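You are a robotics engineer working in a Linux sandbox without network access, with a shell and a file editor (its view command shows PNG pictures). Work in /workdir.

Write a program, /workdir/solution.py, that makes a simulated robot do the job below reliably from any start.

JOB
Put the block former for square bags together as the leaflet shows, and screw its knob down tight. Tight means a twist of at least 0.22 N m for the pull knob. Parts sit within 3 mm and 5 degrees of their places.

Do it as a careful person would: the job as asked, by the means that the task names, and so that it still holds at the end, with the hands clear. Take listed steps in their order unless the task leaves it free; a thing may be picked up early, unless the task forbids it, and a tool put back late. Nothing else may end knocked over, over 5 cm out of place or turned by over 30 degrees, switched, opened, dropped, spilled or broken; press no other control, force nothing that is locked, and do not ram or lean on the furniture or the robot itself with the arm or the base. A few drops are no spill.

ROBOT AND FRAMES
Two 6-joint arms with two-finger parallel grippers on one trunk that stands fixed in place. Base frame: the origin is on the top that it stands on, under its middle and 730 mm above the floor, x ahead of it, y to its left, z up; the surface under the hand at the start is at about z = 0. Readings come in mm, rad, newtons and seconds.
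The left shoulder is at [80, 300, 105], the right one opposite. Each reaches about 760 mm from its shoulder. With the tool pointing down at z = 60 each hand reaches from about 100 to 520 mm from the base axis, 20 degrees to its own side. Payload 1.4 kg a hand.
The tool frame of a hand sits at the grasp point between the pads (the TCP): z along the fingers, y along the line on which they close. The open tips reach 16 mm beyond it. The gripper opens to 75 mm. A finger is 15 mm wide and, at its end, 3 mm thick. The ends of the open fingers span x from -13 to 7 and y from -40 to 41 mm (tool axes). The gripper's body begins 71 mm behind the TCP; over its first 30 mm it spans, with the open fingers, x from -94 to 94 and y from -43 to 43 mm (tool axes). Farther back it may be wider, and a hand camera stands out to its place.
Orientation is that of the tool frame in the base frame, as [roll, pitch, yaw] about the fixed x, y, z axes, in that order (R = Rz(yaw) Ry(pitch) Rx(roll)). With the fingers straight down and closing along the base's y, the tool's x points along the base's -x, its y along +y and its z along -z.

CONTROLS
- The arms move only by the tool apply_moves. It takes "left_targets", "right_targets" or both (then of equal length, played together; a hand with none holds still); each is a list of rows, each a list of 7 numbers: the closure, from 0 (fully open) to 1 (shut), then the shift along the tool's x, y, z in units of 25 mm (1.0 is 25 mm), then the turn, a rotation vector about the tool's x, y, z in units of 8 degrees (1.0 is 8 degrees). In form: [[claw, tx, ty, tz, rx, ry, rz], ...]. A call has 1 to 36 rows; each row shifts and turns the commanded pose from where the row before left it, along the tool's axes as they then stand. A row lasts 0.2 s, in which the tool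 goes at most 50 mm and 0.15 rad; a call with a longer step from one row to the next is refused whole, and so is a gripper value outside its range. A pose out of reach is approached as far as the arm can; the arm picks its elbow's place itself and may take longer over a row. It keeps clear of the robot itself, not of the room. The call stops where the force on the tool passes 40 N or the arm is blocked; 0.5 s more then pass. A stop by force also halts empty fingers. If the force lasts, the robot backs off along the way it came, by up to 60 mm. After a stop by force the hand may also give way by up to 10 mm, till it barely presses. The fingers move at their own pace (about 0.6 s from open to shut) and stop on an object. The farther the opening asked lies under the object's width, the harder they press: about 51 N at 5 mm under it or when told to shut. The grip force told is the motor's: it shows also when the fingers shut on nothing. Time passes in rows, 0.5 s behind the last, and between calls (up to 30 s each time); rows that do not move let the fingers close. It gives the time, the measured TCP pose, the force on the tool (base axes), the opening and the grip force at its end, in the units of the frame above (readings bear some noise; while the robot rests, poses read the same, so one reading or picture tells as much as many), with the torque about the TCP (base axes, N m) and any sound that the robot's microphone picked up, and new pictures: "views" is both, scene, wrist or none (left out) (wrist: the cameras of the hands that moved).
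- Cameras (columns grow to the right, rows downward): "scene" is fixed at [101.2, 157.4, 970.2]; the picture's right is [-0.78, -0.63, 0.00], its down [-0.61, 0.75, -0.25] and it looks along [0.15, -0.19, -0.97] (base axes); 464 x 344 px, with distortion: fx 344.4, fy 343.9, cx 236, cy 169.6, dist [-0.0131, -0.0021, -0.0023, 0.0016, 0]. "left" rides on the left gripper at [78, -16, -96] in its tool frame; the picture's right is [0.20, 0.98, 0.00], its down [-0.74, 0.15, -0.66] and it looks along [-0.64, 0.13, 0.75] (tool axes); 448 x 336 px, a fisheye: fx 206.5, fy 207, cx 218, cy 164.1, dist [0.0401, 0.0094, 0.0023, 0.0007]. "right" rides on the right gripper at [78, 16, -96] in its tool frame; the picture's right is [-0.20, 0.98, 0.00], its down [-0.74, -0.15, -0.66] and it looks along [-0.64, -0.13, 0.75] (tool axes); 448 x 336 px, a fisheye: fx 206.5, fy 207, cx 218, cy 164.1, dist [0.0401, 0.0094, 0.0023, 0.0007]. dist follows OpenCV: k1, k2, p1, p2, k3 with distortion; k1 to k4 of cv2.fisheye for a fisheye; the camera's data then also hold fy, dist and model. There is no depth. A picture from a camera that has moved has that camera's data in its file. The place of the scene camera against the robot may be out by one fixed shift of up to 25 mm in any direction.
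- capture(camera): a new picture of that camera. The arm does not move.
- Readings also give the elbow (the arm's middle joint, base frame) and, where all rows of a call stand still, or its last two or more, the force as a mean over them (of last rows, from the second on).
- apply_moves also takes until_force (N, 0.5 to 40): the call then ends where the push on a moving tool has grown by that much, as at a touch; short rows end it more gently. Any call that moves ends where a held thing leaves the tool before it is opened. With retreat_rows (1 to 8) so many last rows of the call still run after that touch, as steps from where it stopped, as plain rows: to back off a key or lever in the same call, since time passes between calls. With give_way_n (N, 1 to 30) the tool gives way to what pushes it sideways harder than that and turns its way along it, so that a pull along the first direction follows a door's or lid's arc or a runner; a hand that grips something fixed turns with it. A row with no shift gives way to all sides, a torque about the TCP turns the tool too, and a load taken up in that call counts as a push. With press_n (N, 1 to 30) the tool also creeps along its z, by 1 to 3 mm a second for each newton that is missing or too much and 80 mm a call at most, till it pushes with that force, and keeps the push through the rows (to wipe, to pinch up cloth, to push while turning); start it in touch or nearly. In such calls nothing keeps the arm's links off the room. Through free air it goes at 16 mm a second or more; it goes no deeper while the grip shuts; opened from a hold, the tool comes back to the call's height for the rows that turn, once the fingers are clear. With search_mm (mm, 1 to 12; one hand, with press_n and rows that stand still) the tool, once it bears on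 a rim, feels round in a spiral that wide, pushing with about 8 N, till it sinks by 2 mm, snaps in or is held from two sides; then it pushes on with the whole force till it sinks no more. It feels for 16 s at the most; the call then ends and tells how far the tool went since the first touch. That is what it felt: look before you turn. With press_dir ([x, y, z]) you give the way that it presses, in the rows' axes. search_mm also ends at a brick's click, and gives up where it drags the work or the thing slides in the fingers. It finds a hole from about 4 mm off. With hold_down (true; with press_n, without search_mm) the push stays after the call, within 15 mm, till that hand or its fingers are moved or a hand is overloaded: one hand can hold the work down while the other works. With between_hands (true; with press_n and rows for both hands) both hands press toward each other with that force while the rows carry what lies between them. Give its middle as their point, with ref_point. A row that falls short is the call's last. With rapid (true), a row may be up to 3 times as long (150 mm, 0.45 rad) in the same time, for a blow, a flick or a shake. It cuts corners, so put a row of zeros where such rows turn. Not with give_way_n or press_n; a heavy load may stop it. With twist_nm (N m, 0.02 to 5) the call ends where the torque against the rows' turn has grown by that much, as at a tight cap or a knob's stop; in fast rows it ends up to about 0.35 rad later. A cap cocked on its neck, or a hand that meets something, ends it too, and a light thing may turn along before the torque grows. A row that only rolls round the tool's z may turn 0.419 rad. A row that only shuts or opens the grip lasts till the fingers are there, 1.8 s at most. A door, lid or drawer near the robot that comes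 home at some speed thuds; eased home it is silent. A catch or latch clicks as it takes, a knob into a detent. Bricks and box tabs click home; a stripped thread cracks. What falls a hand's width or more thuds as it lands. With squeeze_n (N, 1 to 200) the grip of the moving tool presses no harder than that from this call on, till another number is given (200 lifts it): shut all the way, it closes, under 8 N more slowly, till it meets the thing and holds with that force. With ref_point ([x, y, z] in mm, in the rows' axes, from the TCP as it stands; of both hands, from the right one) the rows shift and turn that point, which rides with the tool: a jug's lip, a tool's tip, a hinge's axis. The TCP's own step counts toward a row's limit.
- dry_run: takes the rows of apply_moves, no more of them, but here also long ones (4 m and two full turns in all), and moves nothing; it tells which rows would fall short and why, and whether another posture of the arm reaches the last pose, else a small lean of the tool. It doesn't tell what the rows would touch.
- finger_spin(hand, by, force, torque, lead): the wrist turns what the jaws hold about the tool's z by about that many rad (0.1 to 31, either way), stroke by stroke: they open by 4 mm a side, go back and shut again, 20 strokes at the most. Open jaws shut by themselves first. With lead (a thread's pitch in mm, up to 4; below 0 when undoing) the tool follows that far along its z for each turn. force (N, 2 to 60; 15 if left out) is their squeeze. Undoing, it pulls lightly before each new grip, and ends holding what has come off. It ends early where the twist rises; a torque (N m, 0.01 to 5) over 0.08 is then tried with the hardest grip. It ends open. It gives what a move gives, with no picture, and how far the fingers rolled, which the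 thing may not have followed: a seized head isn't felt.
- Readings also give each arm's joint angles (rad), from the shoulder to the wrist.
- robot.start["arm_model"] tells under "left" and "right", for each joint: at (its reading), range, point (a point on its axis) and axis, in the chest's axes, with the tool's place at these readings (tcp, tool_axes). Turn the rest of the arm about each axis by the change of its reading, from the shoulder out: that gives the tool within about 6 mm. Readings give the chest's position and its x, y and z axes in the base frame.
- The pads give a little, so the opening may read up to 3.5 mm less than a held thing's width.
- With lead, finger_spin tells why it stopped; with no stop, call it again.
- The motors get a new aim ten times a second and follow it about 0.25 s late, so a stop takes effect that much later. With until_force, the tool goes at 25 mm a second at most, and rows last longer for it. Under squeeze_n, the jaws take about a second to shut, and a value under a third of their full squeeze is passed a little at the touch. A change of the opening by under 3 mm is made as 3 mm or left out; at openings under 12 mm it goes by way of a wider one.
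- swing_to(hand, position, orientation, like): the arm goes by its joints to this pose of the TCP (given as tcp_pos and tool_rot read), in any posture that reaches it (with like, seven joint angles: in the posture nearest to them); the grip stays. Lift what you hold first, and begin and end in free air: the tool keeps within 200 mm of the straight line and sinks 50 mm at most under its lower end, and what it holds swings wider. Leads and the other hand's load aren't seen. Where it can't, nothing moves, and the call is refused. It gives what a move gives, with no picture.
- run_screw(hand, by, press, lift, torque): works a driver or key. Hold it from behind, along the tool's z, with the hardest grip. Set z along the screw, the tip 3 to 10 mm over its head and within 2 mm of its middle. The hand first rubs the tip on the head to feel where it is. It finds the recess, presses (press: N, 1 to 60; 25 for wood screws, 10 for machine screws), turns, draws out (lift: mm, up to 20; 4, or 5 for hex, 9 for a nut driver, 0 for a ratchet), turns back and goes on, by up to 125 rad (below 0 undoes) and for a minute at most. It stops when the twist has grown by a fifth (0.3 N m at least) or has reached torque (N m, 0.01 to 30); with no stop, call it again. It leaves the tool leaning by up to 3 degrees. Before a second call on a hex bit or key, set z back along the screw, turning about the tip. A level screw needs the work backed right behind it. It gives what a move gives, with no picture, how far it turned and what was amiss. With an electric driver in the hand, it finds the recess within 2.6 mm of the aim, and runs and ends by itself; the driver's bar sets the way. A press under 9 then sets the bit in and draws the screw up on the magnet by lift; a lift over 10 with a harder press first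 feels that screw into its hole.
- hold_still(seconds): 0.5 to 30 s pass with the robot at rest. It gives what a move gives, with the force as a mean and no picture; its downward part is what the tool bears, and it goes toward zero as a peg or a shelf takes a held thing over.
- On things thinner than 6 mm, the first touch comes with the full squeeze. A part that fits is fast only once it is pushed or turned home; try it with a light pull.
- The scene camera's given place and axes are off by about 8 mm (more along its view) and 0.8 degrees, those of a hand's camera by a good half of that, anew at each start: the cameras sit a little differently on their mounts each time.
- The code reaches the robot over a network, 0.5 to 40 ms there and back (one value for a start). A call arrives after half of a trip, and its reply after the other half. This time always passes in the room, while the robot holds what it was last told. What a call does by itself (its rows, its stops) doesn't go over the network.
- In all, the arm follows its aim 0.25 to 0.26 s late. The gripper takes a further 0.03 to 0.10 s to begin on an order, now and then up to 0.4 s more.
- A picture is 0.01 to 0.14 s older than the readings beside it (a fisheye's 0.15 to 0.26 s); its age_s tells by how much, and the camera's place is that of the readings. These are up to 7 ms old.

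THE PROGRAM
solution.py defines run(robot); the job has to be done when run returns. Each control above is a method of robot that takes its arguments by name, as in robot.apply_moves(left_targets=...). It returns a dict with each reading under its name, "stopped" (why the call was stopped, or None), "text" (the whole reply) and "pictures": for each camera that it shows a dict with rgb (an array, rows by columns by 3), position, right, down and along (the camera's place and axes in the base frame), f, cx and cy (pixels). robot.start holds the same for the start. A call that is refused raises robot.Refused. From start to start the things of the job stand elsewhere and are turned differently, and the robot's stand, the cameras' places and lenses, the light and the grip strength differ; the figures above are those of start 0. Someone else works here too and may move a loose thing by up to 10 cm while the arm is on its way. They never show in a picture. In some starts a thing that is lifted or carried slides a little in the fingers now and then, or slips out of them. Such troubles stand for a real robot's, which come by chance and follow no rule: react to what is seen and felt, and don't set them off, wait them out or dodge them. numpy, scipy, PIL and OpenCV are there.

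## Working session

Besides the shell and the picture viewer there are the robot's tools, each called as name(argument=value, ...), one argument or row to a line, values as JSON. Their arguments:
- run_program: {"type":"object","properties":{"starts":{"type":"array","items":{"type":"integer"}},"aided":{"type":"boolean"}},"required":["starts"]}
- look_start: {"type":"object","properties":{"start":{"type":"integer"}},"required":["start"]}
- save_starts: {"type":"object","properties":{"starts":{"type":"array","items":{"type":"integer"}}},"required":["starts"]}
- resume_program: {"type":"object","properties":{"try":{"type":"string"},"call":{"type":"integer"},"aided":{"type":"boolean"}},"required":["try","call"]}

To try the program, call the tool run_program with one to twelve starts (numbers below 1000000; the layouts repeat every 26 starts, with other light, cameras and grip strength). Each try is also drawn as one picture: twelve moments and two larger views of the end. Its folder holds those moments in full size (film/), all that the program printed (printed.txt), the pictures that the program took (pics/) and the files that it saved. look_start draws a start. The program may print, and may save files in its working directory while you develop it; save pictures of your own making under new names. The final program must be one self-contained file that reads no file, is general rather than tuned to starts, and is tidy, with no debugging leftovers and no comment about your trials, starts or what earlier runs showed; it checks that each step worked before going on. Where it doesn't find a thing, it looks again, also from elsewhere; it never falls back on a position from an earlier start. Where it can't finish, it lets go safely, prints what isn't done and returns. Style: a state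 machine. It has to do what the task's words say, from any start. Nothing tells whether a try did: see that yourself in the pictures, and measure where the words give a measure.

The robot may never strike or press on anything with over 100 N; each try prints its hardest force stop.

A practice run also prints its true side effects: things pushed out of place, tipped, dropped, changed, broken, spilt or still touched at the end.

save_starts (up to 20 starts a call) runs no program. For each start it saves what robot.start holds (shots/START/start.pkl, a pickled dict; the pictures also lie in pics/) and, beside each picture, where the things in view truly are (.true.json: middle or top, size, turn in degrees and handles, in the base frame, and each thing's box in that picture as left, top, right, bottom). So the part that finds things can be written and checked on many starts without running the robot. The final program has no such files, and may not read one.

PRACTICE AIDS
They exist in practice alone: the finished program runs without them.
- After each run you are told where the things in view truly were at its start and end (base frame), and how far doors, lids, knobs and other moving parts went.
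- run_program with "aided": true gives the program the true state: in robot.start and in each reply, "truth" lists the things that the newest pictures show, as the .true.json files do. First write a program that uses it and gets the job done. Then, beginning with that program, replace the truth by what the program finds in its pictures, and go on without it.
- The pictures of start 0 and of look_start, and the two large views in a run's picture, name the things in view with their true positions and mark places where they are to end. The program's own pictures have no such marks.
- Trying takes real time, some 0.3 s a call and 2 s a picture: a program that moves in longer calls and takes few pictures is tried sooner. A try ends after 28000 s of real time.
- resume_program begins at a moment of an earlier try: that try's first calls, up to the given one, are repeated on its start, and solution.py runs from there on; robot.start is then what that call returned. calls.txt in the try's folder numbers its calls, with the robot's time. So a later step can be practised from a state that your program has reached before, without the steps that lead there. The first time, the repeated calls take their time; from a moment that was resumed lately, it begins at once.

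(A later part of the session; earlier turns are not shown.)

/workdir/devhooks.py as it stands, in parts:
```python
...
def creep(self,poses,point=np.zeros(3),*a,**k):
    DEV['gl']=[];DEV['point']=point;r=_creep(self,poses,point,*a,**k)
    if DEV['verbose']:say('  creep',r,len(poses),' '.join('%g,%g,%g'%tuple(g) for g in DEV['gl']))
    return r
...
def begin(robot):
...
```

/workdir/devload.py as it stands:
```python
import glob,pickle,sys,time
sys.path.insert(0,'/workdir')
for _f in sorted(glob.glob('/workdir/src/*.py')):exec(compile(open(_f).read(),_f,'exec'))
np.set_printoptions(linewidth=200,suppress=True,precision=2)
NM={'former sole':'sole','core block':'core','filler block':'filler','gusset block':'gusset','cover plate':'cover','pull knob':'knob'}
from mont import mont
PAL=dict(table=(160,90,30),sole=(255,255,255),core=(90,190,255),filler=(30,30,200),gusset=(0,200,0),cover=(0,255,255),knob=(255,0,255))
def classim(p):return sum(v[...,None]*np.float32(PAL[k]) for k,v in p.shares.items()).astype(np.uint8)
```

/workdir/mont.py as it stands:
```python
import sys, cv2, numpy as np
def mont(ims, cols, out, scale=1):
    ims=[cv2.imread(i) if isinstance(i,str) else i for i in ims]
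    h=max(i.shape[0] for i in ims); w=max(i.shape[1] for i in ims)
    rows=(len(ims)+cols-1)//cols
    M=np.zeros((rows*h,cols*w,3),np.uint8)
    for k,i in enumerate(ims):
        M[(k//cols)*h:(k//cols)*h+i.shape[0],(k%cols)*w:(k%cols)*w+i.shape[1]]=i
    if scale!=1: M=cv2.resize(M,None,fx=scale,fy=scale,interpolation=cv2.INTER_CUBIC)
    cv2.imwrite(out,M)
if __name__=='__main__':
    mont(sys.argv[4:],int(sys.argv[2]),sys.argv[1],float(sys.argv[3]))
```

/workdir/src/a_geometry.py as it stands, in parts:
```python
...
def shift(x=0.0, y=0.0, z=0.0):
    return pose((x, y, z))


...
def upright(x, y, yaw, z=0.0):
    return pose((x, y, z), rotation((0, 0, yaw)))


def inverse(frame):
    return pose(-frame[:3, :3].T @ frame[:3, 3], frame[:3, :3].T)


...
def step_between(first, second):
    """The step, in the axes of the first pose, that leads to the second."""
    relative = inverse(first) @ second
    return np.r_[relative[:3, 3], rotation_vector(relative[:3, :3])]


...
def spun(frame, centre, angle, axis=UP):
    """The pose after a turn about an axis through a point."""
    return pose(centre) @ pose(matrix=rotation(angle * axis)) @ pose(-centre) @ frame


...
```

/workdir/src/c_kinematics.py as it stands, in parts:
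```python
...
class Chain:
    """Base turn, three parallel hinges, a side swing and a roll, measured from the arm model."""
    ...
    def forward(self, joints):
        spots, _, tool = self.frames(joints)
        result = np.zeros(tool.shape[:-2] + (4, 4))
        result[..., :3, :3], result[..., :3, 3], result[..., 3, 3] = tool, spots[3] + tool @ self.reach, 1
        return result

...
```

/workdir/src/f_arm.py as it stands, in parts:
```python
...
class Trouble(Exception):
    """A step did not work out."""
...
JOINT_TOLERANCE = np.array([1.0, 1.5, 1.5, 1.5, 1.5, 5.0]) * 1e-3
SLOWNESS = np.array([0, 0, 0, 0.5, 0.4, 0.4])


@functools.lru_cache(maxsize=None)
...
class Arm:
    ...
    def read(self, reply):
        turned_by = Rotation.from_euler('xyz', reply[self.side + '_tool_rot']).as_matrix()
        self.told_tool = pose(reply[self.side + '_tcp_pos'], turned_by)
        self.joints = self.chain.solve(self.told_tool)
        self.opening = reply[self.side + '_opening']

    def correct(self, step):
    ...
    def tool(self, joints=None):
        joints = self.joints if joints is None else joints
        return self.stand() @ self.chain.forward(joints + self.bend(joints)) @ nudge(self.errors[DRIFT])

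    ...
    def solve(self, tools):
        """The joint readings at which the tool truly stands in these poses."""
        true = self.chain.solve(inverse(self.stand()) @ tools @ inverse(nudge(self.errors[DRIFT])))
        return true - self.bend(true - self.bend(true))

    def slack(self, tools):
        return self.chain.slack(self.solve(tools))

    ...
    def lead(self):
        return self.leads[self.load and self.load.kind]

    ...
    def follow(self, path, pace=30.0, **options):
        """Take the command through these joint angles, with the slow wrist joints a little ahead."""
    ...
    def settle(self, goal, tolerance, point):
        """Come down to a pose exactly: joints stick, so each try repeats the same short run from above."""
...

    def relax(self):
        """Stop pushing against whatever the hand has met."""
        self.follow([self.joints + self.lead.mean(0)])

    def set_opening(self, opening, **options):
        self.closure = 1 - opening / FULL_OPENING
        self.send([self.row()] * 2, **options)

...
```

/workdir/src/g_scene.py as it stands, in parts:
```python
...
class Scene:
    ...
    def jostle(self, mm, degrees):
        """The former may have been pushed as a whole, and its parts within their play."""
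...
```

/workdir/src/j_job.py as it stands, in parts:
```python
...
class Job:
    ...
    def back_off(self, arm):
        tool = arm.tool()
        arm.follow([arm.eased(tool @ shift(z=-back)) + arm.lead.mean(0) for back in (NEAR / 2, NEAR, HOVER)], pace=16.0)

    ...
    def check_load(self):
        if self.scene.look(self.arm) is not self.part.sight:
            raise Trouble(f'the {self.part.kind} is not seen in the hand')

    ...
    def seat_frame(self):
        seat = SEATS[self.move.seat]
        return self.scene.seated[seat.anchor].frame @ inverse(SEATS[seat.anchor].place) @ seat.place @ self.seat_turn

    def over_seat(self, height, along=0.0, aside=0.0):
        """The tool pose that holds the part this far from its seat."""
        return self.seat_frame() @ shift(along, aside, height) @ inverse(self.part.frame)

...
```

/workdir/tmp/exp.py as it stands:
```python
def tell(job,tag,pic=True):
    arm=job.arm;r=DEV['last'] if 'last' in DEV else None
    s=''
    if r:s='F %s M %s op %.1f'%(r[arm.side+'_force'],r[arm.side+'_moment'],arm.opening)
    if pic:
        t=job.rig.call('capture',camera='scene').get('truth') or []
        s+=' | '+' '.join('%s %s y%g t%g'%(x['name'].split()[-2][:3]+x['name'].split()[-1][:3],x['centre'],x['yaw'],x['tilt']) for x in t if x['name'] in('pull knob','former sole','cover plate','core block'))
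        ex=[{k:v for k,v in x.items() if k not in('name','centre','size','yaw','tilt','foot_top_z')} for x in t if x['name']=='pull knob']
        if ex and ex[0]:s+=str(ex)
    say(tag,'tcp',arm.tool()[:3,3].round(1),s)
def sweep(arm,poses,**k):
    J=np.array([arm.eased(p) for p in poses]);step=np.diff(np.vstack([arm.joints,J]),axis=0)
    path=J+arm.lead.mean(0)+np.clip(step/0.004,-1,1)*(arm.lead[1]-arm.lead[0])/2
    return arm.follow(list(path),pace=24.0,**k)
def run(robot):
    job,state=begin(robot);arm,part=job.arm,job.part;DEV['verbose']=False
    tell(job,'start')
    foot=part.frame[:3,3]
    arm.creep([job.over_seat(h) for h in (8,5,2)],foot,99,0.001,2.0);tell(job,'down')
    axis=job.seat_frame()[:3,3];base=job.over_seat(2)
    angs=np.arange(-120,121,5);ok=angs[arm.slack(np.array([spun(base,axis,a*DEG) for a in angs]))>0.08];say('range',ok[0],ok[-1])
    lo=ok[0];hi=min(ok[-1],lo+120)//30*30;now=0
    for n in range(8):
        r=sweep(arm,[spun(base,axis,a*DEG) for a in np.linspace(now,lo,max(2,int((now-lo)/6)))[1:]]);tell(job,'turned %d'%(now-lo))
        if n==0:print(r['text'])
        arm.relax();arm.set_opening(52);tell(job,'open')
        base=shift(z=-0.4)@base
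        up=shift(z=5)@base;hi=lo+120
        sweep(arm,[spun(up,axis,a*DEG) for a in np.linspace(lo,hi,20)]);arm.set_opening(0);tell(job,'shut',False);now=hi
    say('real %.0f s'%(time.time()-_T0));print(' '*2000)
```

```bash
cd /workdir && sed -i "s/job.rig.call('capture',camera='scene')/job.rig.robot.capture(camera='scene')/" tmp/exp.py
```

```text
(no output)
```

resume_program(
  try="016_start1",
  call=372,
  aided=true,
)

```text
start 1: the program ran to its end; ended at 741 s after 61 calls; force stops 0; side effects: bf knob is still touched; picture: runs/018_start1/film.png
truly, at the start (base frame, mm): former sole middle [173.0, 105.0, 63.0], turned 174.0 degrees; core block middle [401.0, 120.0, 50.0], turned 24.0 degrees; filler block middle [403.0, 223.0, 50.0], turned 172.0 degrees; gusset block middle [279.0, -47.0, 50.0], turned 28.0 degrees; filler block middle [319.0, -398.0, 50.0], turned 147.0 degrees; gusset block middle [477.0, -175.0, 50.0], turned -38.0 degrees; cover plate middle [140.0, -147.0, 6.0], turned 70.0 degrees; pull knob middle [174.0, 189.0, 18.0], turned 37.0 degrees; banded white bag stack middle [660.0, 510.0, 19.0], turned 2.0 degrees; leaflet middle [649.0, -30.0, 133.0], turned -91.0 degrees
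truly, at the end (base frame, mm): former sole middle [172.0, 46.0, 63.0], turned 90.0 degrees; core block middle [173.0, 46.0, 56.0], turned -90.0 degrees; filler block middle [173.0, 81.0, 56.0], turned 90.0 degrees; gusset block middle [173.0, -11.0, 56.0], turned -90.0 degrees; filler block middle [173.0, 11.0, 56.0], turned -90.0 degrees; gusset block middle [173.0, 103.0, 56.0], turned 90.0 degrees; cover plate middle [173.0, 45.0, 112.0], turned -90.0 degrees; pull knob middle [172.0, 46.0, 139.0], turned 106.0 degrees
 op 36.4 | forsol [172.0, 45.0, 63.0] y90 t0 corblo [173.0, 46.0, 56.0] y-90 t0 covpla [172.0, 45.0, 112.0] y-90 t0 pulkno [172.0, 45.0, 139.0] y106 t0
[413 t734] open tcp [176.   46.7 143.2] F [-0.8, 0.9, -0.3] M [0.01, -0.03, -0.01] op 52.4 | forsol [172.0, 45.0, 63.0] y90 t0 corblo [173.0, 46.0, 56.0] y-90 t0 covpla [172.0, 45.0, 112.0] y-90 t0 pulkno [172.0, 45.0, 139.0] y106 t0
[415 t741] shut tcp [177.9  46.  144.2] F [-0.7, 4.2, 0.7] M [-0.03, -0.05, -0.09] op 36.8
[415 t741] real 198 s
```

```bash
cd /workdir && cat runs/018_start1/printed.txt | cut -c1-260 | grep -v '^\s*$'
```

```text
[372 t0] start tcp [176.   46.6 152.3]  | forsol [171.0, 45.0, 63.0] y90 t0 corblo [172.0, 45.0, 56.0] y-89 t0 covpla [171.0, 44.0, 112.0] y-89 t0 pulkno [172.0, 45.0, 146.0] y-98 t2
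[375 t636] down tcp [175.5  47.  147.9] F [2.4, -5.5, 9.2] M [0.57, 0.27, 0.01] op 36.8 | forsol [171.0, 45.0, 63.0] y91 t1 corblo [172.0, 46.0, 56.0] y-89 t1 covpla [170.0, 45.0, 112.0] y-89 t1 pulkno [170.0, 45.0, 142.0] y-97 t1
[375 t636] range -40 120
[376 t639] turned 40 tcp [174.3  46.9 148.1] F [-2.9, 1.4, 0.0] M [0.38, 0.17, 0.1] op 36.8 | forsol [171.0, 45.0, 63.0] y91 t1 corblo [171.0, 46.0, 56.0] y-89 t1 covpla [169.0, 45.0, 112.0] y-89 t1 pulkno [169.0, 45.0, 142.0] y-137 t1
t: 639.3
left_tcp_pos: [170.4, 59.0, 149.1]
left_tool_rot: [-3.093, 0.293, 0.534]
left_force: [-2.9, 1.4, 0.0]
left_moment: [0.38, 0.17, 0.1]
left_opening: 36.8
left_gripper_force: 56.8
left_joint angles: [1.115, 0.014, 0.0, 1.695, 1.461, 1.276, -1.503]
left_elbow: [70.1, 278.0, 368.9]
right_tcp_pos: [246.9, -431.8, 339.8]
right_tool_rot: [3.141, 0.754, 2.534]
right_force: [1.6, 0.8, 0.0]
right_moment: [-0.01, -0.05, -0.02]
right_opening: 75.0
right_gripper_force: 0.1
right_joint angles: [-0.618, -0.342, 0.0, 1.293, 1.436, 1.562, -0.009]
right_elbow: [4.1, -260.0, 354.1]
left joints allow a turn about the tool's z of: [0.524, -3.84]
chest position: [0.0, -0.1, 105.1]
chest axes: [[1.0, 0.0, 0.0], [0.0, 1.0, 0.0], [0.0, 0.0, 1.0]]
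[378 t641] open tcp [173.9  46.9 148.5] F [0.7, -0.2, 0.2] M [0.02, -0.02, -0.05] op 51.8 | forsol [172.0, 45.0, 63.0] y91 t0 corblo [172.0, 46.0, 56.0] y-89 t0 covpla [172.0, 45.0, 112.0] y-89 t0 pulkno [172.0, 45.0, 142.0] y-137 t0
[380 t648] shut tcp [176.7  45.4 148.3] F [0.0, 5.4, 0.3] M [-0.16, 0.09, -0.1] op 36.3
[381 t653] turned 120 tcp [175.5  46.4 147.9] F [-1.6, 3.0, -0.1] M [0.02, 0.09, 0.07] op 36.3 | forsol [171.0, 45.0, 63.0] y90 t0 corblo [172.0, 46.0, 56.0] y-89 t0 covpla [171.0, 45.0, 112.0] y-89 t0 pulkno [171.0, 45.0, 141.0] y104 t0
[383 t655] open tcp [174.7  46.1 148.4] F [1.7, 0.5, -0.5] M [0.03, 0.02, -0.02] op 52.4 | forsol [172.0, 45.0, 63.0] y90 t0 corblo [172.0, 46.0, 56.0] y-89 t0 covpla [172.0, 45.0, 112.0] y-89 t0 pulkno [172.0, 45.0, 141.0] y104 t0
[385 t661] shut tcp [177.1  45.7 147.6] F [-1.3, 3.7, -0.5] M [-0.07, 0.04, -0.05] op 36.9
[386 t666] turned 120 tcp [176.3  46.4 147.1] F [-2.1, 4.3, 0.2] M [-0.04, 0.1, 0.06] op 36.9 | forsol [172.0, 45.0, 63.0] y90 t0 corblo [172.0, 45.0, 56.0] y-89 t0 covpla [172.0, 44.0, 112.0] y-90 t0 pulkno [172.0, 45.0, 141.0] y-16 t0
[388 t668] open tcp [176.5  46.6 147.4] F [-1.9, 2.3, -2.9] M [-0.05, -0.06, -0.01] op 51.9 | forsol [172.0, 45.0, 63.0] y90 t0 corblo [172.0, 45.0, 56.0] y-89 t0 covpla [172.0, 44.0, 112.0] y-90 t0 pulkno [172.0, 45.0, 141.0] y-16 t0
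[390 t674] shut tcp [176.8  45.5 147.2] F [-0.7, 3.6, -0.4] M [-0.08, 0.02, -0.05] op 36.9
[391 t679] turned 120 tcp [175.8  46.1 146.9] F [-2.1, 3.4, -0.8] M [0.24, 0.1, 0.08] op 36.9 | forsol [172.0, 45.0, 63.0] y90 t0 corblo [172.0, 45.0, 56.0] y-90 t0 covpla [172.0, 44.0, 112.0] y-90 t0 pulkno [172.0, 45.0, 141.0] y-135 t0
[393 t681] open tcp [176.   46.3 147.2] F [-0.2, 1.9, -1.8] M [0.01, 0.01, 0.0] op 51.9 | forsol [172.0, 45.0, 63.0] y90 t0 corblo [172.0, 45.0, 56.0] y-90 t0 covpla [172.0, 44.0, 112.0] y-90 t0 pulkno [172.0, 45.0, 141.0] y-135 t0
[395 t688] shut tcp [177.2  45.6 145.8] F [-1.3, 5.3, -0.5] M [-0.07, -0.08, -0.04] op 36.3
[396 t692] turned 120 tcp [176.6  46.5 145.4] F [-2.3, 3.9, 0.3] M [-0.06, 0.09, 0.08] op 36.3 | forsol [172.0, 45.0, 63.0] y90 t0 corblo [172.0, 45.0, 56.0] y-90 t0 covpla [172.0, 44.0, 112.0] y-90 t0 pulkno [171.0, 45.0, 140.0] y105 t0
[398 t694] open tcp [176.5  46.6 145.7] F [-1.6, 1.7, -0.5] M [-0.04, 0.0, -0.01] op 52.4 | forsol [172.0, 45.0, 63.0] y90 t0 corblo [173.0, 45.0, 56.0] y-90 t0 covpla [172.0, 44.0, 112.0] y-90 t0 pulkno [172.0, 45.0, 140.0] y105 t0
[400 t701] shut tcp [177.2  45.3 145.6] F [-0.6, 3.9, -0.1] M [-0.12, 0.02, -0.11] op 36.8
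[401 t706] turned 120 tcp [176.2  46.7 144.8] F [-2.7, 2.2, -0.4] M [0.45, 0.18, 0.1] op 36.8 | forsol [172.0, 45.0, 63.0] y90 t0 corblo [172.0, 45.0, 56.0] y-90 t0 covpla [171.0, 44.0, 112.0] y-90 t0 pulkno [171.0, 45.0, 140.0] y-14 t0
[403 t708] open tcp [176.4  46.8 145.1] F [-0.6, 0.6, -0.8] M [0.0, -0.01, 0.02] op 51.8 | forsol [172.0, 45.0, 63.0] y90 t0 corblo [172.0, 45.0, 56.0] y-90 t0 covpla [172.0, 44.0, 112.0] y-90 t0 pulkno [172.0, 45.0, 140.0] y-14 t0
[405 t714] shut tcp [176.5  46.1 143.8] F [-1.0, 5.3, 0.7] M [-0.03, -0.1, -0.06] op 36.8
[406 t718] turned 120 tcp [177.1  47.2 143.1] F [-2.7, 3.7, -0.3] M [0.09, 0.08, 0.13] op 36.8 | forsol [172.0, 45.0, 63.0] y90 t0 corblo [172.0, 46.0, 56.0] y-90 t0 covpla [172.0, 45.0, 112.0] y-90 t0 pulkno [172.0, 45.0, 139.0] y-134 t0
[408 t720] open tcp [177.7  47.1 143.4] F [-0.8, -0.4, 1.3] M [0.02, 0.03, -0.04] op 51.8 | forsol [172.0, 45.0, 63.0] y90 t0 corblo [172.0, 46.0, 56.0] y-90 t0 covpla [172.0, 45.0, 112.0] y-90 t0 pulkno [172.0, 45.0, 139.0] y-134 t0
[410 t727] shut tcp [178.3  45.5 143.5] F [-0.9, 5.1, -0.5] M [-0.02, -0.07, -0.08] op 36.4
[411 t732] turned 120 tcp [175.7  46.7 143. ] F [-2.2, 4.4, 0.3] M [-0.21, 0.13, 0.11] op 36.4 | forsol [172.0, 45.0, 63.0] y90 t0 corblo [173.0, 46.0, 56.0] y-90 t0 covpla [172.0, 45.0, 112.0] y-90 t0 pulkno [172.0, 45.0, 139.0] y106 t0
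[413 t734] open tcp [176.   46.7 143.2] F [-0.8, 0.9, -0.3] M [0.01, -0.03, -0.01] op 52.4 | forsol [172.0, 45.0, 63.0] y90 t0 corblo [173.0, 46.0, 56.0] y-90 t0 covpla [172.0, 45.0, 112.0] y-90 t0 pulkno [172.0, 45.0, 139.0] y106 t0
[415 t741] shut tcp [177.9  46.  144.2] F [-0.7, 4.2, 0.7] M [-0.03, -0.05, -0.09] op 36.8
[415 t741] real 198 s
```

```bash
cd /workdir && python - <<'EOF'
s=open('tmp/exp.py').read()
s=s[:s.index('def run(robot)')]+'''
def run(robot):
    job,state=begin(robot);arm,part=job.arm,job.part;DEV['verbose']=False
    foot=part.frame[:3,3]
    arm.creep([job.over_seat(h) for h in (8,5,2)],foot,99,0.001,2.0)
    axis=job.seat_frame()[:3,3];base=job.over_seat(3)
    lo=-35;hi=lo+150;now=0;total=0
    for n in range(16):
        if total<1500:
            r=sweep(arm,[spun(base,axis,a*DEG) for a in np.linspace(now,lo,max(2,int((now-lo)/6.5)))[1:]]);total+=now-lo;tell(job,'turned %d'%total,total>1200)
        else:
            for a0 in range(now,lo,-15):
                r=sweep(arm,[spun(base,axis,a*DEG) for a in np.linspace(a0,a0-15,4)[1:]]);total+=15;tell(job,'turned %d'%total)
                if r[arm.side+'_moment'][2]>0.3:DEV['hi']=DEV.get('hi',0)+1
                if DEV.get('hi',0)>2:break
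        arm.relax();arm.set_opening(52)
        if DEV.get('hi',0)>2:break
        base=shift(z=-1.25*(now-lo)/360)@base
        up=shift(z=4)@base
        sweep(arm,[spun(up,axis,a*DEG) for a in np.linspace(lo,hi,22)]);arm.set_opening(0);now=hi
    tell(job,'open');job.back_off(arm);tell(job,'end')
    say('real %.0f s'%(time.time()-_T0));print(' '*2000)
'''
open('tmp/exp.py','w').write(s)
EOF
```

```text
(no output)
```

resume_program(
  try="016_start1",
  call=372,
  aided=true,
)

```text
start 1: the program ran to its end; ended at 908 s after 139 calls; force stops 0; side effects: none; picture: runs/019_start1/film.png
truly, at the start (base frame, mm): former sole middle [173.0, 105.0, 63.0], turned 174.0 degrees; core block middle [401.0, 120.0, 50.0], turned 24.0 degrees; filler block middle [403.0, 223.0, 50.0], turned 172.0 degrees; gusset block middle [279.0, -47.0, 50.0], turned 28.0 degrees; filler block middle [319.0, -398.0, 50.0], turned 147.0 degrees; gusset block middle [477.0, -175.0, 50.0], turned -38.0 degrees; cover plate middle [140.0, -147.0, 6.0], turned 70.0 degrees; pull knob middle [174.0, 189.0, 18.0], turned 37.0 degrees; banded white bag stack middle [660.0, 510.0, 19.0], turned 2.0 degrees; leaflet middle [649.0, -30.0, 133.0], turned -91.0 degrees
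truly, at the end (base frame, mm): former sole middle [168.0, 44.0, 63.0], turned 25.0 degrees; core block middle [168.0, 44.0, 56.0], turned -154.0 degrees; filler block middle [200.0, 59.0, 56.0], turned 26.0 degrees; gusset block middle [117.0, 19.0, 56.0], turned -154.0 degrees; filler block middle [137.0, 28.0, 56.0], turned -154.0 degrees; gusset block middle [219.0, 68.0, 56.0], turned 25.0 degrees; cover plate middle [168.0, 44.0, 112.0], turned -155.0 degrees; pull knob middle [168.0, 44.0, 135.0], turned 142.0 degrees
42 t0
[479 t905] open tcp [171.8  42.6 142.7] F [-1.6, 5.3, -3.9] M [0.03, -0.04, -0.05] op 51.8 | forsol [168.0, 44.0, 63.0] y25 t0 corblo [168.0, 44.0, 56.0] y-154 t0 covpla [168.0, 44.0, 112.0] y-155 t0 pulkno [168.0, 44.0, 135.0] y142 t0
[480 t908] end tcp [169.7  56.7 214.1] F [-2.7, 3.3, -4.7] M [-0.03, -0.06, 0.06] op 51.8 | forsol [168.0, 44.0, 63.0] y25 t0 corblo [168.0, 44.0, 56.0] y-154 t0 covpla [168.0, 44.0, 112.0] y-155 t0 pulkno [168.0, 44.0, 135.0] y142 t0
[480 t908] real 421 s
```

```bash
cd /workdir && cat runs/019_start1/printed.txt | sed 's/\.0,/,/g;s/\.0]/]/g' | cut -c1-260 | grep -v '^\s*$'
```

```text
[376 t639] turned 35 tcp [174.3  46.8 148.1] F [-3.7, 3.8, -1.6] M [0.09, 0.11, 0.09] op 36.8
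[382 t658] turned 185 tcp [176.7  47.1 147.1] F [-2.7, 5, 0.2] M [-0.06, -0.08, 0.1] op 36.9
[388 t676] turned 335 tcp [175.5  45.2 147.3] F [-2.8, 4.3, 0.6] M [-0.35, -0.04, 0.12] op 36.3
[394 t696] turned 485 tcp [175.3  45.  146.6] F [-4, 5.3, 0.3] M [-0.2, -0.08, 0.16] op 36.8
[400 t714] turned 635 tcp [175.2  44.3 146. ] F [-2, 4.2, 0.1] M [-0.31, -0.1, 0.08] op 36.9
[406 t734] turned 785 tcp [174.9  44.2 146. ] F [-4, 5.6, 0.9] M [-0.17, 0.01, 0.09] op 36.3
[412 t753] turned 935 tcp [174.1  43.3 145.3] F [-3.1, 6.4, 0.1] M [-0.4, -0.15, 0.09] op 36.9
[418 t772] turned 1085 tcp [173.3  43.  144.8] F [-4.1, 5.5, -0.6] M [-0.14, -0.1, 0.1] op 36.9
[424 t790] turned 1235 tcp [172.4  42.1 144.7] F [-2.4, 2.6, 0.3] M [0.44, 0.14, 0.1] op 36.3 | forsol [169, 41, 63] y88 t0 corblo [169, 41, 56] y-92 t0 covpla [169, 41, 112] y-92 t0 pulkno [169, 41, 138] y110 t0
[430 t810] turned 1385 tcp [172.1  41.8 144.5] F [-3.4, 1.6, -1] M [0.45, 0.15, 0.1] op 36.9 | forsol [168, 41, 63] y87 t0 corblo [169, 41, 56] y-92 t0 covpla [168, 41, 112] y-92 t0 pulkno [168, 41, 137] y-40 t0
[436 t828] turned 1535 tcp [170.8  41.4 143.2] F [-3.8, 3.6, 0.3] M [0.27, -0.15, 0.05] op 36.8 | forsol [167, 41, 63] y86 t0 corblo [168, 41, 56] y-93 t0 covpla [167, 41, 112] y-93 t0 pulkno [167, 41, 137] y170 t0
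[442 t843] turned 1550 tcp [174.9  41.1 144. ] F [2.6, -5.8, 6.8] M [0.67, 0.08, 0.12] op 36.4 | forsol [167, 41, 63] y86 t1 corblo [167, 40, 57] y-93 t1 covpla [167, 41, 113] y-94 t1 pulkno [167, 41, 137] y155 t1
[443 t844] turned 1565 tcp [174.6  40.4 143.6] F [1.3, -4.8, 4.6] M [0.58, -0.06, 0.1] op 36.4 | forsol [167, 41, 63] y86 t1 corblo [167, 41, 57] y-94 t1 covpla [167, 41, 113] y-94 t1 pulkno [167, 41, 137] y140 t1
[444 t846] turned 1580 tcp [174.5  38.8 143.2] F [1.3, -5.2, 6.8] M [0.5, -0.15, 0.1] op 36.4 | forsol [167, 40, 63] y86 t0 corblo [167, 40, 56] y-94 t0 covpla [167, 40, 112] y-94 t0 pulkno [167, 40, 136] y125 t0
[445 t847] turned 1595 tcp [173.9  38.3 142.9] F [-0.4, -1.7, 1.3] M [-0.03, -0.15, 0.16] op 36.4 | forsol [167, 40, 63] y86 t0 corblo [167, 40, 56] y-94 t0 covpla [167, 40, 112] y-94 t0 pulkno [167, 40, 136] y110 t0
[446 t848] turned 1610 tcp [173.2  38.3 142.8] F [-1, -1.6, 1.6] M [-0.02, -0.15, 0.12] op 36.4 | forsol [167, 40, 63] y86 t0 corblo [167, 40, 56] y-94 t0 covpla [167, 40, 112] y-94 t0 pulkno [167, 40, 136] y95 t0
[447 t850] turned 1625 tcp [172.2  38.2 142.9] F [-2.3, 2.7, 0.5] M [0.1, -0.02, 0.1] op 36.4 | forsol [167, 40, 63] y86 t0 corblo [167, 40, 56] y-94 t0 covpla [167, 40, 112] y-94 t0 pulkno [167, 40, 136] y80 t0
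[448 t851] turned 1640 tcp [172.4  38.3 142.8] F [-2.3, 4.3, 0.2] M [-0.24, -0.15, 0.09] op 36.4 | forsol [168, 40, 63] y85 t0 corblo [168, 40, 56] y-94 t0 covpla [168, 40, 112] y-95 t0 pulkno [168, 40, 136] y65 t0
[449 t852] turned 1655 tcp [172.4  38.9 142.7] F [-4, 4.3, -0.8] M [-0.22, -0.14, 0.12] op 36.4 | forsol [169, 40, 63] y84 t0 corblo [169, 40, 56] y-95 t0 covpla [169, 40, 112] y-95 t0 pulkno [169, 40, 136] y49 t0
[450 t854] turned 1670 tcp [171.8  39.4 142.5] F [-4.5, 5.5, 0.4] M [-0.43, -0.16, 0.08] op 36.4 | forsol [169, 40, 63] y84 t0 corblo [169, 40, 56] y-95 t0 covpla [169, 40, 112] y-96 t0 pulkno [169, 40, 136] y35 t0
[451 t855] turned 1685 tcp [171.2  40.3 142.6] F [-3, 4.3, 0.4] M [-0.12, -0.05, 0.13] op 36.4 | forsol [169, 41, 63] y84 t0 corblo [169, 40, 56] y-95 t0 covpla [169, 40, 112] y-96 t0 pulkno [169, 41, 136] y20 t0
[457 t870] turned 1700 tcp [175.1  41.7 143.4] F [2.2, -5.2, 5.1] M [0.6, 0.02, 0.09] op 36.9 | forsol [169, 41, 63] y84 t1 corblo [169, 41, 57] y-96 t1 covpla [169, 41, 113] y-96 t1 pulkno [169, 41, 137] y4 t1
[458 t871] turned 1715 tcp [175.6  41.  143.1] F [0.9, -4, 5.5] M [0.58, -0.09, 0.09] op 36.9 | forsol [169, 41, 63] y84 t0 corblo [169, 40, 56] y-96 t0 covpla [169, 41, 112] y-96 t0 pulkno [169, 41, 136] y-11 t0
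[459 t872] turned 1730 tcp [175.   39.9 142.7] F [1.4, -5.7, 5.3] M [0.52, -0.09, 0.12] op 36.9 | forsol [168, 40, 63] y84 t0 corblo [169, 40, 56] y-96 t0 covpla [169, 40, 112] y-96 t0 pulkno [169, 40, 136] y-25 t0
[460 t874] turned 1745 tcp [174.4  39.4 142.6] F [1.3, -3.5, 4.6] M [-0.07, 0.08, 0.13] op 36.9 | forsol [168, 40, 63] y84 t0 corblo [169, 40, 56] y-96 t0 covpla [168, 40, 112] y-96 t0 pulkno [168, 40, 136] y-40 t0
[461 t875] turned 1760 tcp [174.1  39.8 142.5] F [-0.7, 0.1, 1.7] M [-0.02, 0.1, 0.12] op 36.9 | forsol [168, 40, 63] y84 t0 corblo [169, 40, 56] y-96 t0 covpla [168, 40, 112] y-96 t0 pulkno [168, 40, 136] y-55 t0
[462 t876] turned 1775 tcp [173.3  39.9 142.6] F [-2.4, 4, -0.8] M [0.12, 0.08, 0.09] op 36.9 | forsol [168, 40, 63] y84 t0 corblo [169, 40, 56] y-96 t0 covpla [168, 40, 112] y-96 t0 pulkno [168, 40, 136] y-70 t0
[463 t878] turned 1790 tcp [172.9  39.7 142.3] F [-2.1, 5, 1] M [-0.08, 0.07, 0.12] op 36.9 | forsol [168, 40, 63] y84 t0 corblo [169, 40, 56] y-96 t0 covpla [168, 40, 112] y-96 t0 pulkno [168, 40, 136] y-85 t0
[464 t879] turned 1805 tcp [172.2  39.9 142.4] F [-3.8, 5.5, 0.2] M [-0.3, -0.1, 0.07] op 36.9 | forsol [168, 40, 63] y84 t0 corblo [169, 40, 56] y-96 t0 covpla [168, 40, 112] y-96 t0 pulkno [168, 40, 136] y-100 t0
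[465 t880] turned 1820 tcp [172.1  40.3 142.3] F [-4.4, 5.6, 0.9] M [-0.19, -0.09, 0.09] op 36.9 | forsol [168, 40, 63] y84 t0 corblo [169, 40, 56] y-96 t0 covpla [168, 40, 112] y-96 t0 pulkno [168, 40, 136] y-115 t0
[466 t882] turned 1835 tcp [171.8  40.7 142.4] F [-3.7, 5.1, -0.1] M [-0.23, 0.08, 0.11] op 36.9 | forsol [168, 40, 63] y84 t0 corblo [169, 40, 56] y-96 t0 covpla [168, 40, 112] y-96 t0 pulkno [168, 40, 136] y-130 t0
[472 t897] turned 1850 tcp [173.5  41.7 143.6] F [2.7, -6.1, 5.1] M [0.72, 0.07, 0.14] op 36.8 | forsol [167, 40, 64] y82 t1 corblo [167, 40, 57] y-97 t1 covpla [167, 41, 113] y-97 t1 pulkno [167, 41, 137] y-145 t1
[473 t898] turned 1865 tcp [168.1  45.9 143.1] F [0, -2.8, 6.3] M [0.44, -0.1, 0.22] op 36.8 | forsol [158, 47, 63] y72 t2 corblo [159, 47, 57] y-107 t2 covpla [160, 46, 113] y-108 t2 pulkno [160, 46, 136] y-160 t2
[474 t899] turned 1880 tcp [170.5  45.8 142.6] F [-0.5, -1.6, 4.2] M [-0.21, 0.05, 0.1] op 36.8 | forsol [163, 47, 63] y67 t1 corblo [163, 47, 56] y-112 t1 covpla [163, 46, 112] y-113 t1 pulkno [163, 46, 136] y-175 t1
[475 t901] turned 1895 tcp [173.5  43.3 142.4] F [-0.2, -0.8, 2.6] M [0.21, 0.02, 0.31] op 36.8 | forsol [168, 44, 63] y54 t0 corblo [168, 44, 56] y-125 t0 covpla [168, 44, 112] y-125 t0 pulkno [168, 44, 135] y172 t0
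[476 t902] turned 1910 tcp [173.6  42.8 142.4] F [-1.9, 2.2, 0.1] M [0.1, -0.07, 0.32] op 36.8 | forsol [168, 44, 63] y40 t0 corblo [168, 43, 56] y-140 t0 covpla [168, 44, 112] y-140 t0 pulkno [168, 44, 135] y156 t0
[477 t903] turned 1925 tcp [173.1  43.1 142.4] F [-3.8, 4.1, 0.7] M [0.04, -0.14, 0.38] op 36.8 | forsol [168, 44, 63] y25 t0 corblo [168, 44, 56] y-154 t0 covpla [168, 44, 112] y-155 t0 pulkno [168, 44, 135] y142 t0
[479 t905] open tcp [171.8  42.6 142.7] F [-1.6, 5.3, -3.9] M [0.03, -0.04, -0.05] op 51.8 | forsol [168, 44, 63] y25 t0 corblo [168, 44, 56] y-154 t0 covpla [168, 44, 112] y-155 t0 pulkno [168, 44, 135] y142 t0
[480 t908] end tcp [169.7  56.7 214.1] F [-2.7, 3.3, -4.7] M [-0.03, -0.06, 0.06] op 51.8 | forsol [168, 44, 63] y25 t0 corblo [168, 44, 56] y-154 t0 covpla [168, 44, 112] y-155 t0 pulkno [168, 44, 135] y142 t0
[480 t908] real 421 s
```

```bash
cd /workdir && cat > tmp/kfit.py <<'EOF'
exec(open('/workdir/devload.py').read())
st=pickle.load(open('shots/2/start.pkl','rb'))
for run in('016_start1','016_start5','016_start7','015_start2'):
  JL=pickle.load(open(f'runs/{run}/joints.pkl','rb'))
  for side in('left','right'):
    ch=Chain(st['arm_model'][side],np.array(st['chest position']))
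    X=[];Y=[]
    for e in JL:
        if e['side']!=side:continue
        q=e['after'];T=ch.forward(q);Jm=[]
        for i in range(6):
            d=np.zeros(6);d[i]=1e-5;s=step_between(T,ch.forward(q+d))/1e-5;Jm.append(np.r_[T[:3,:3]@s[:3]/1000,T[:3,:3]@s[3:]])
        X.append(q-e['cmd']);Y.append(np.array(Jm)@np.r_[e['force'],e['moment']])
    X=np.array(X);Y=np.array(Y)
    if len(X)<60:continue
    out=[]
    for i in range(6):
        ok=np.isfinite(X[:,i])&(abs(X[:,i])<0.06);c=np.polyfit(X[ok,i],Y[ok,i],1);out.append('%.1f(%+.2f,sd%.2f)'%(c[0],c[1],np.std(Y[ok,i]-np.polyval(c,X[ok,i]))))
    print(run,side,len(X),*out)
EOF
OMP_NUM_THREADS=1 python tmp/kfit.py
```

```text
016_start1 left 230 33.8(-0.06,sd0.27) 10.4(-0.16,sd0.70) 78.5(-0.18,sd0.80) -26.9(-0.04,sd0.75) -2.4(-0.01,sd0.16) 10.0(-0.03,sd0.11)
016_start1 right 140 46.5(-0.14,sd0.28) -0.5(-0.11,sd0.71) 93.1(-0.37,sd0.94) -39.9(-0.07,sd0.86) -1.6(+0.03,sd0.16) 10.1(-0.07,sd0.09)
016_start5 left 301 28.0(+0.05,sd0.33) 14.4(-0.16,sd0.73) 78.2(-0.48,sd0.96) -26.5(-0.10,sd0.80) -2.6(+0.03,sd0.20) 6.9(+0.00,sd0.12)
016_start5 right 85 36.1(-0.04,sd0.25) 10.4(-0.34,sd0.65) 81.0(-0.23,sd0.78) -32.4(-0.03,sd0.60) -7.5(+0.03,sd0.15) 6.8(-0.04,sd0.08)
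016_start7 left 223 26.9(-0.11,sd0.28) 20.4(-0.17,sd0.61) 59.0(-0.56,sd0.89) -19.5(-0.17,sd0.72) -2.3(+0.06,sd0.17) 6.7(-0.05,sd0.11)
016_start7 right 160 34.5(-0.06,sd0.29) 5.5(-0.26,sd0.76) 90.6(+0.03,sd0.94) -47.9(-0.08,sd0.88) -3.4(+0.04,sd0.15) 8.4(-0.02,sd0.09)
015_start2 left 232 54.3(-0.20,sd0.28) 18.4(-0.14,sd0.70) 87.2(-0.55,sd0.65) -36.8(+0.03,sd0.63) -3.3(+0.05,sd0.17) 11.0(-0.05,sd0.10)
015_start2 right 99 36.8(-0.07,sd0.31) 4.0(-0.26,sd0.74) 78.1(-0.65,sd0.98) -35.6(-0.32,sd0.92) -3.5(+0.07,sd0.14) 8.6(-0.07,sd0.15)
```

```bash
cd /workdir && python - <<'EOF'
s=open('src/f_arm.py').read()
s=s.replace("""SLOWNESS = np.array([0, 0, 0, 0.5, 0.4, 0.4])
""","""SLOWNESS = np.array([0, 0, 0, 0.5, 0.4, 0.4])
STIFFNESS = np.array([80, 80, 80, 20, 20, 20])
""")
s=s.replace("""        self.opening = reply[self.side + '_opening']
""","""        self.opening, self.twist = reply[self.side + '_opening'], reply[self.side + '_moment'][2]
""")
s=s.replace("""    def relax(self):""","""    def sweep(self, poses, push=0.0, **options):
        \"\"\"Go through closely spaced poses in one run, pushing straight down with so many newtons.\"\"\"
        joints = self.solve(np.array(poses))
        if not (self.chain.slack(joints) > 0).all():
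            raise Trouble(f'a pose is out of reach for the {self.side} arm')
        heights = self.chain.forward(joints[-1] + 1e-3 * np.eye(7, 6))[:, 2, 3]
        way = np.clip(np.gradient(joints, axis=0) / 0.004, -1, 1)
        friction = self.lead.mean(0) + way * (self.lead[1] - self.lead[0]) / 2
        self.follow(list(joints + friction - push * (heights[:6] - heights[6]) / STIFFNESS)[1:], 24.0, **options)

    def relax(self):""")
open('src/f_arm.py','w').write(s)
EOF
cat > tmp/exp.py <<'EOF'
def tell(job,tag,pic=True):
    arm=job.arm;r=DEV['last'] if 'last' in DEV else None
    s=''
    if r:s='F %s M %s op %.1f'%(r[arm.side+'_force'],r[arm.side+'_moment'],arm.opening)
    if pic:
        t=job.rig.robot.capture(camera='scene').get('truth') or []
        s+=' | '+' '.join('%s %g,%g,%g y%g t%g'%(x['name'].split()[-1][:3],*x['centre'],x['yaw'],x['tilt']) for x in t if x['name'] in('pull knob','former sole'))
    say(tag,'tcp',arm.tool()[:3,3].round(1),s)
def run(robot):
    job,state=begin(robot);arm,part=job.arm,job.part;DEV['verbose']=False
    foot=part.frame[:3,3]
    axis=job.seat_frame()[:3,3]
    for off in (4.5,3.5,2.5,1.5,0):
        at=lambda h,a=0:job.seat_frame()@shift(x=off)@upright(0,0,a*DEG,h)@inverse(part.frame)
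        say('OFFSET',off)
        arm.settle(at(12,30),0.5,foot);tell(job,'hover')
        arm.creep([at(h,30) for h in (9,6,4)],foot,99,0.001,2.0);tell(job,'down')
        arm.sweep([at(6,a) for a in np.linspace(30,-35,14)],push=4);tell(job,'turned')
        arm.relax();z=arm.tool()[2,3];tool=arm.tool()
        arm.creep([shift(z=7)@tool],learning=0);tell(job,'pulled %.1f'%(arm.tool()[2,3]-z))
        arm.creep([shift(z=12)@tool],learning=0);tell(job,'pulled %.1f'%(arm.tool()[2,3]-z))
        if arm.tool()[2,3]-z<7:break
        arm.creep([at(16,30)]);job.scene.jostle(2,1);job.check_load()
    say('real %.0f s'%(time.time()-_T0));print(' '*2000)
EOF
```

```text
(no output)
```

resume_program(
  try="016_start1",
  call=372,
  aided=true,
)

```text
start 1: the program ran to its end; ended at 699 s after 48 calls; force stops 0; side effects: bf knob is still touched; picture: runs/020_start1/film.png
truly, at the start (base frame, mm): former sole middle [173.0, 105.0, 63.0], turned 174.0 degrees; core block middle [401.0, 120.0, 50.0], turned 24.0 degrees; filler block middle [403.0, 223.0, 50.0], turned 172.0 degrees; gusset block middle [279.0, -47.0, 50.0], turned 28.0 degrees; filler block middle [319.0, -398.0, 50.0], turned 147.0 degrees; gusset block middle [477.0, -175.0, 50.0], turned -38.0 degrees; cover plate middle [140.0, -147.0, 6.0], turned 70.0 degrees; pull knob middle [174.0, 189.0, 18.0], turned 37.0 degrees; banded white bag stack middle [660.0, 510.0, 19.0], turned 2.0 degrees; leaflet middle [649.0, -30.0, 133.0], turned -91.0 degrees
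truly, at the end (base frame, mm): former sole middle [168.0, 50.0, 67.0], turned 89.0 degrees; core block middle [168.0, 51.0, 61.0], turned -91.0 degrees; filler block middle [169.0, 86.0, 62.0], turned 89.0 degrees; gusset block middle [168.0, -7.0, 59.0], turned -91.0 degrees; filler block middle [168.0, 15.0, 60.0], turned -91.0 degrees; gusset block middle [169.0, 107.0, 62.0], turned 89.0 degrees; cover plate middle [168.0, 48.0, 117.0], turned -91.0 degrees; pull knob middle [168.0, 48.0, 147.0], turned -130.0 degrees
op 36.8 | sol 170,44,63 y90 t1 kno 169,44,142 y-65 t1
[402 t696] turned tcp [175.   45.6 148.3] F [-2.0, 2.0, 0.4] M [0.54, 0.08, 0.09] op 36.8 | sol 170,44,63 y89 t0 kno 170,44,142 y-130 t0
[404 t698] pulled 1.1 tcp [174.9  46.5 149.9] F [-3.1, 5.6, -12.3] M [-0.08, -0.03, 0.05] op 36.8 | sol 170,45,63 y89 t1 kno 170,44,142 y-130 t1
[405 t699] pulled 5.4 tcp [172.7  49.9 154.1] F [-1.2, 5.1, -13.1] M [0.0, 0.06, 0.03] op 36.8 | sol 168,50,67 y89 t1 kno 168,48,147 y-130 t1
[405 t699] real 99 s
```

```bash
cd /workdir && cat runs/020_start1/printed.txt | cut -c1-260 | grep -v '^\s*$'
```

```text
[372 t0] OFFSET 4.5
[374 t640] hover tcp [173.2  42.2 153.1] F [3.2, -2.7, 2.9] M [0.07, 0.06, -0.03] op 36.8 | sol 171,45,63 y90 t0 kno 169,41,147 y-68 t2
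[377 t643] down tcp [173.2  42.7 148.8] F [2.4, -2.1, 4.6] M [0.05, 0.06, 0.0] op 36.8 | sol 171,45,63 y90 t0 kno 169,41,143 y-68 t3
[378 t646] turned tcp [170.7  48.3 148.7] F [-2.9, 4.9, 0.5] M [-0.02, -0.17, 0.03] op 36.8 | sol 171,45,63 y90 t0 kno 165,47,143 y-132 t2
[380 t649] pulled 7.3 tcp [170.   47.5 156.1] F [0.8, -0.3, -1.4] M [0.05, 0.03, -0.02] op 36.8 | sol 171,45,63 y90 t0 kno 165,46,149 y-132 t2
[381 t650] pulled 12.9 tcp [169.9  47.2 161.8] F [4.2, -3.8, 2.8] M [-0.01, 0.03, -0.06] op 36.8 | sol 171,45,63 y90 t0 kno 165,45,156 y-133 t4
[384 t659] OFFSET 3.5
[385 t662] hover tcp [172.9  43.  154.8] F [3.4, -4.4, 2.6] M [0.06, 0.09, -0.05] op 36.8 | sol 171,45,63 y90 t0 kno 168,41,148 y-67 t2
[388 t666] down tcp [173.3  42.6 149.2] F [1.8, -4.0, 8.2] M [0.08, -0.03, -0.01] op 36.8 | sol 171,45,63 y90 t0 kno 169,41,143 y-67 t2
[389 t669] turned tcp [170.1  47.6 149.2] F [-4.1, 4.6, 0.6] M [-0.03, -0.15, 0.1] op 36.8 | sol 171,45,63 y90 t0 kno 164,46,143 y-131 t1
[391 t672] pulled 7.5 tcp [170.3  47.3 157.1] F [1.7, -1.5, -0.7] M [0.07, 0.02, -0.02] op 36.8 | sol 171,45,63 y90 t0 kno 165,45,150 y-131 t2
[392 t673] pulled 16.4 tcp [169.8  48.  165.9] F [-1.2, 1.7, -3.2] M [-0.03, -0.07, -0.03] op 36.8 | sol 171,45,63 y90 t0 kno 165,46,159 y-131 t2
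[395 t682] OFFSET 2.5
[398 t689] hover tcp [173.8  44.7 153.9] F [3.0, -4.0, 2.6] M [0.06, 0.03, 0.01] op 36.8 | sol 171,45,63 y90 t0 kno 170,43,147 y-65 t3
[401 t693] down tcp [173.   45.4 149. ] F [3.3, -2.6, 6.6] M [0.24, 0.25, -0.05] op 36.8 | sol 170,44,63 y90 t1 kno 169,44,142 y-65 t1
[402 t696] turned tcp [175.   45.6 148.3] F [-2.0, 2.0, 0.4] M [0.54, 0.08, 0.09] op 36.8 | sol 170,44,63 y89 t0 kno 170,44,142 y-130 t0
[404 t698] pulled 1.1 tcp [174.9  46.5 149.9] F [-3.1, 5.6, -12.3] M [-0.08, -0.03, 0.05] op 36.8 | sol 170,45,63 y89 t1 kno 170,44,142 y-130 t1
[405 t699] pulled 5.4 tcp [172.7  49.9 154.1] F [-1.2, 5.1, -13.1] M [0.0, 0.06, 0.03] op 36.8 | sol 168,50,67 y89 t1 kno 168,48,147 y-130 t1
[405 t699] real 99 s
```

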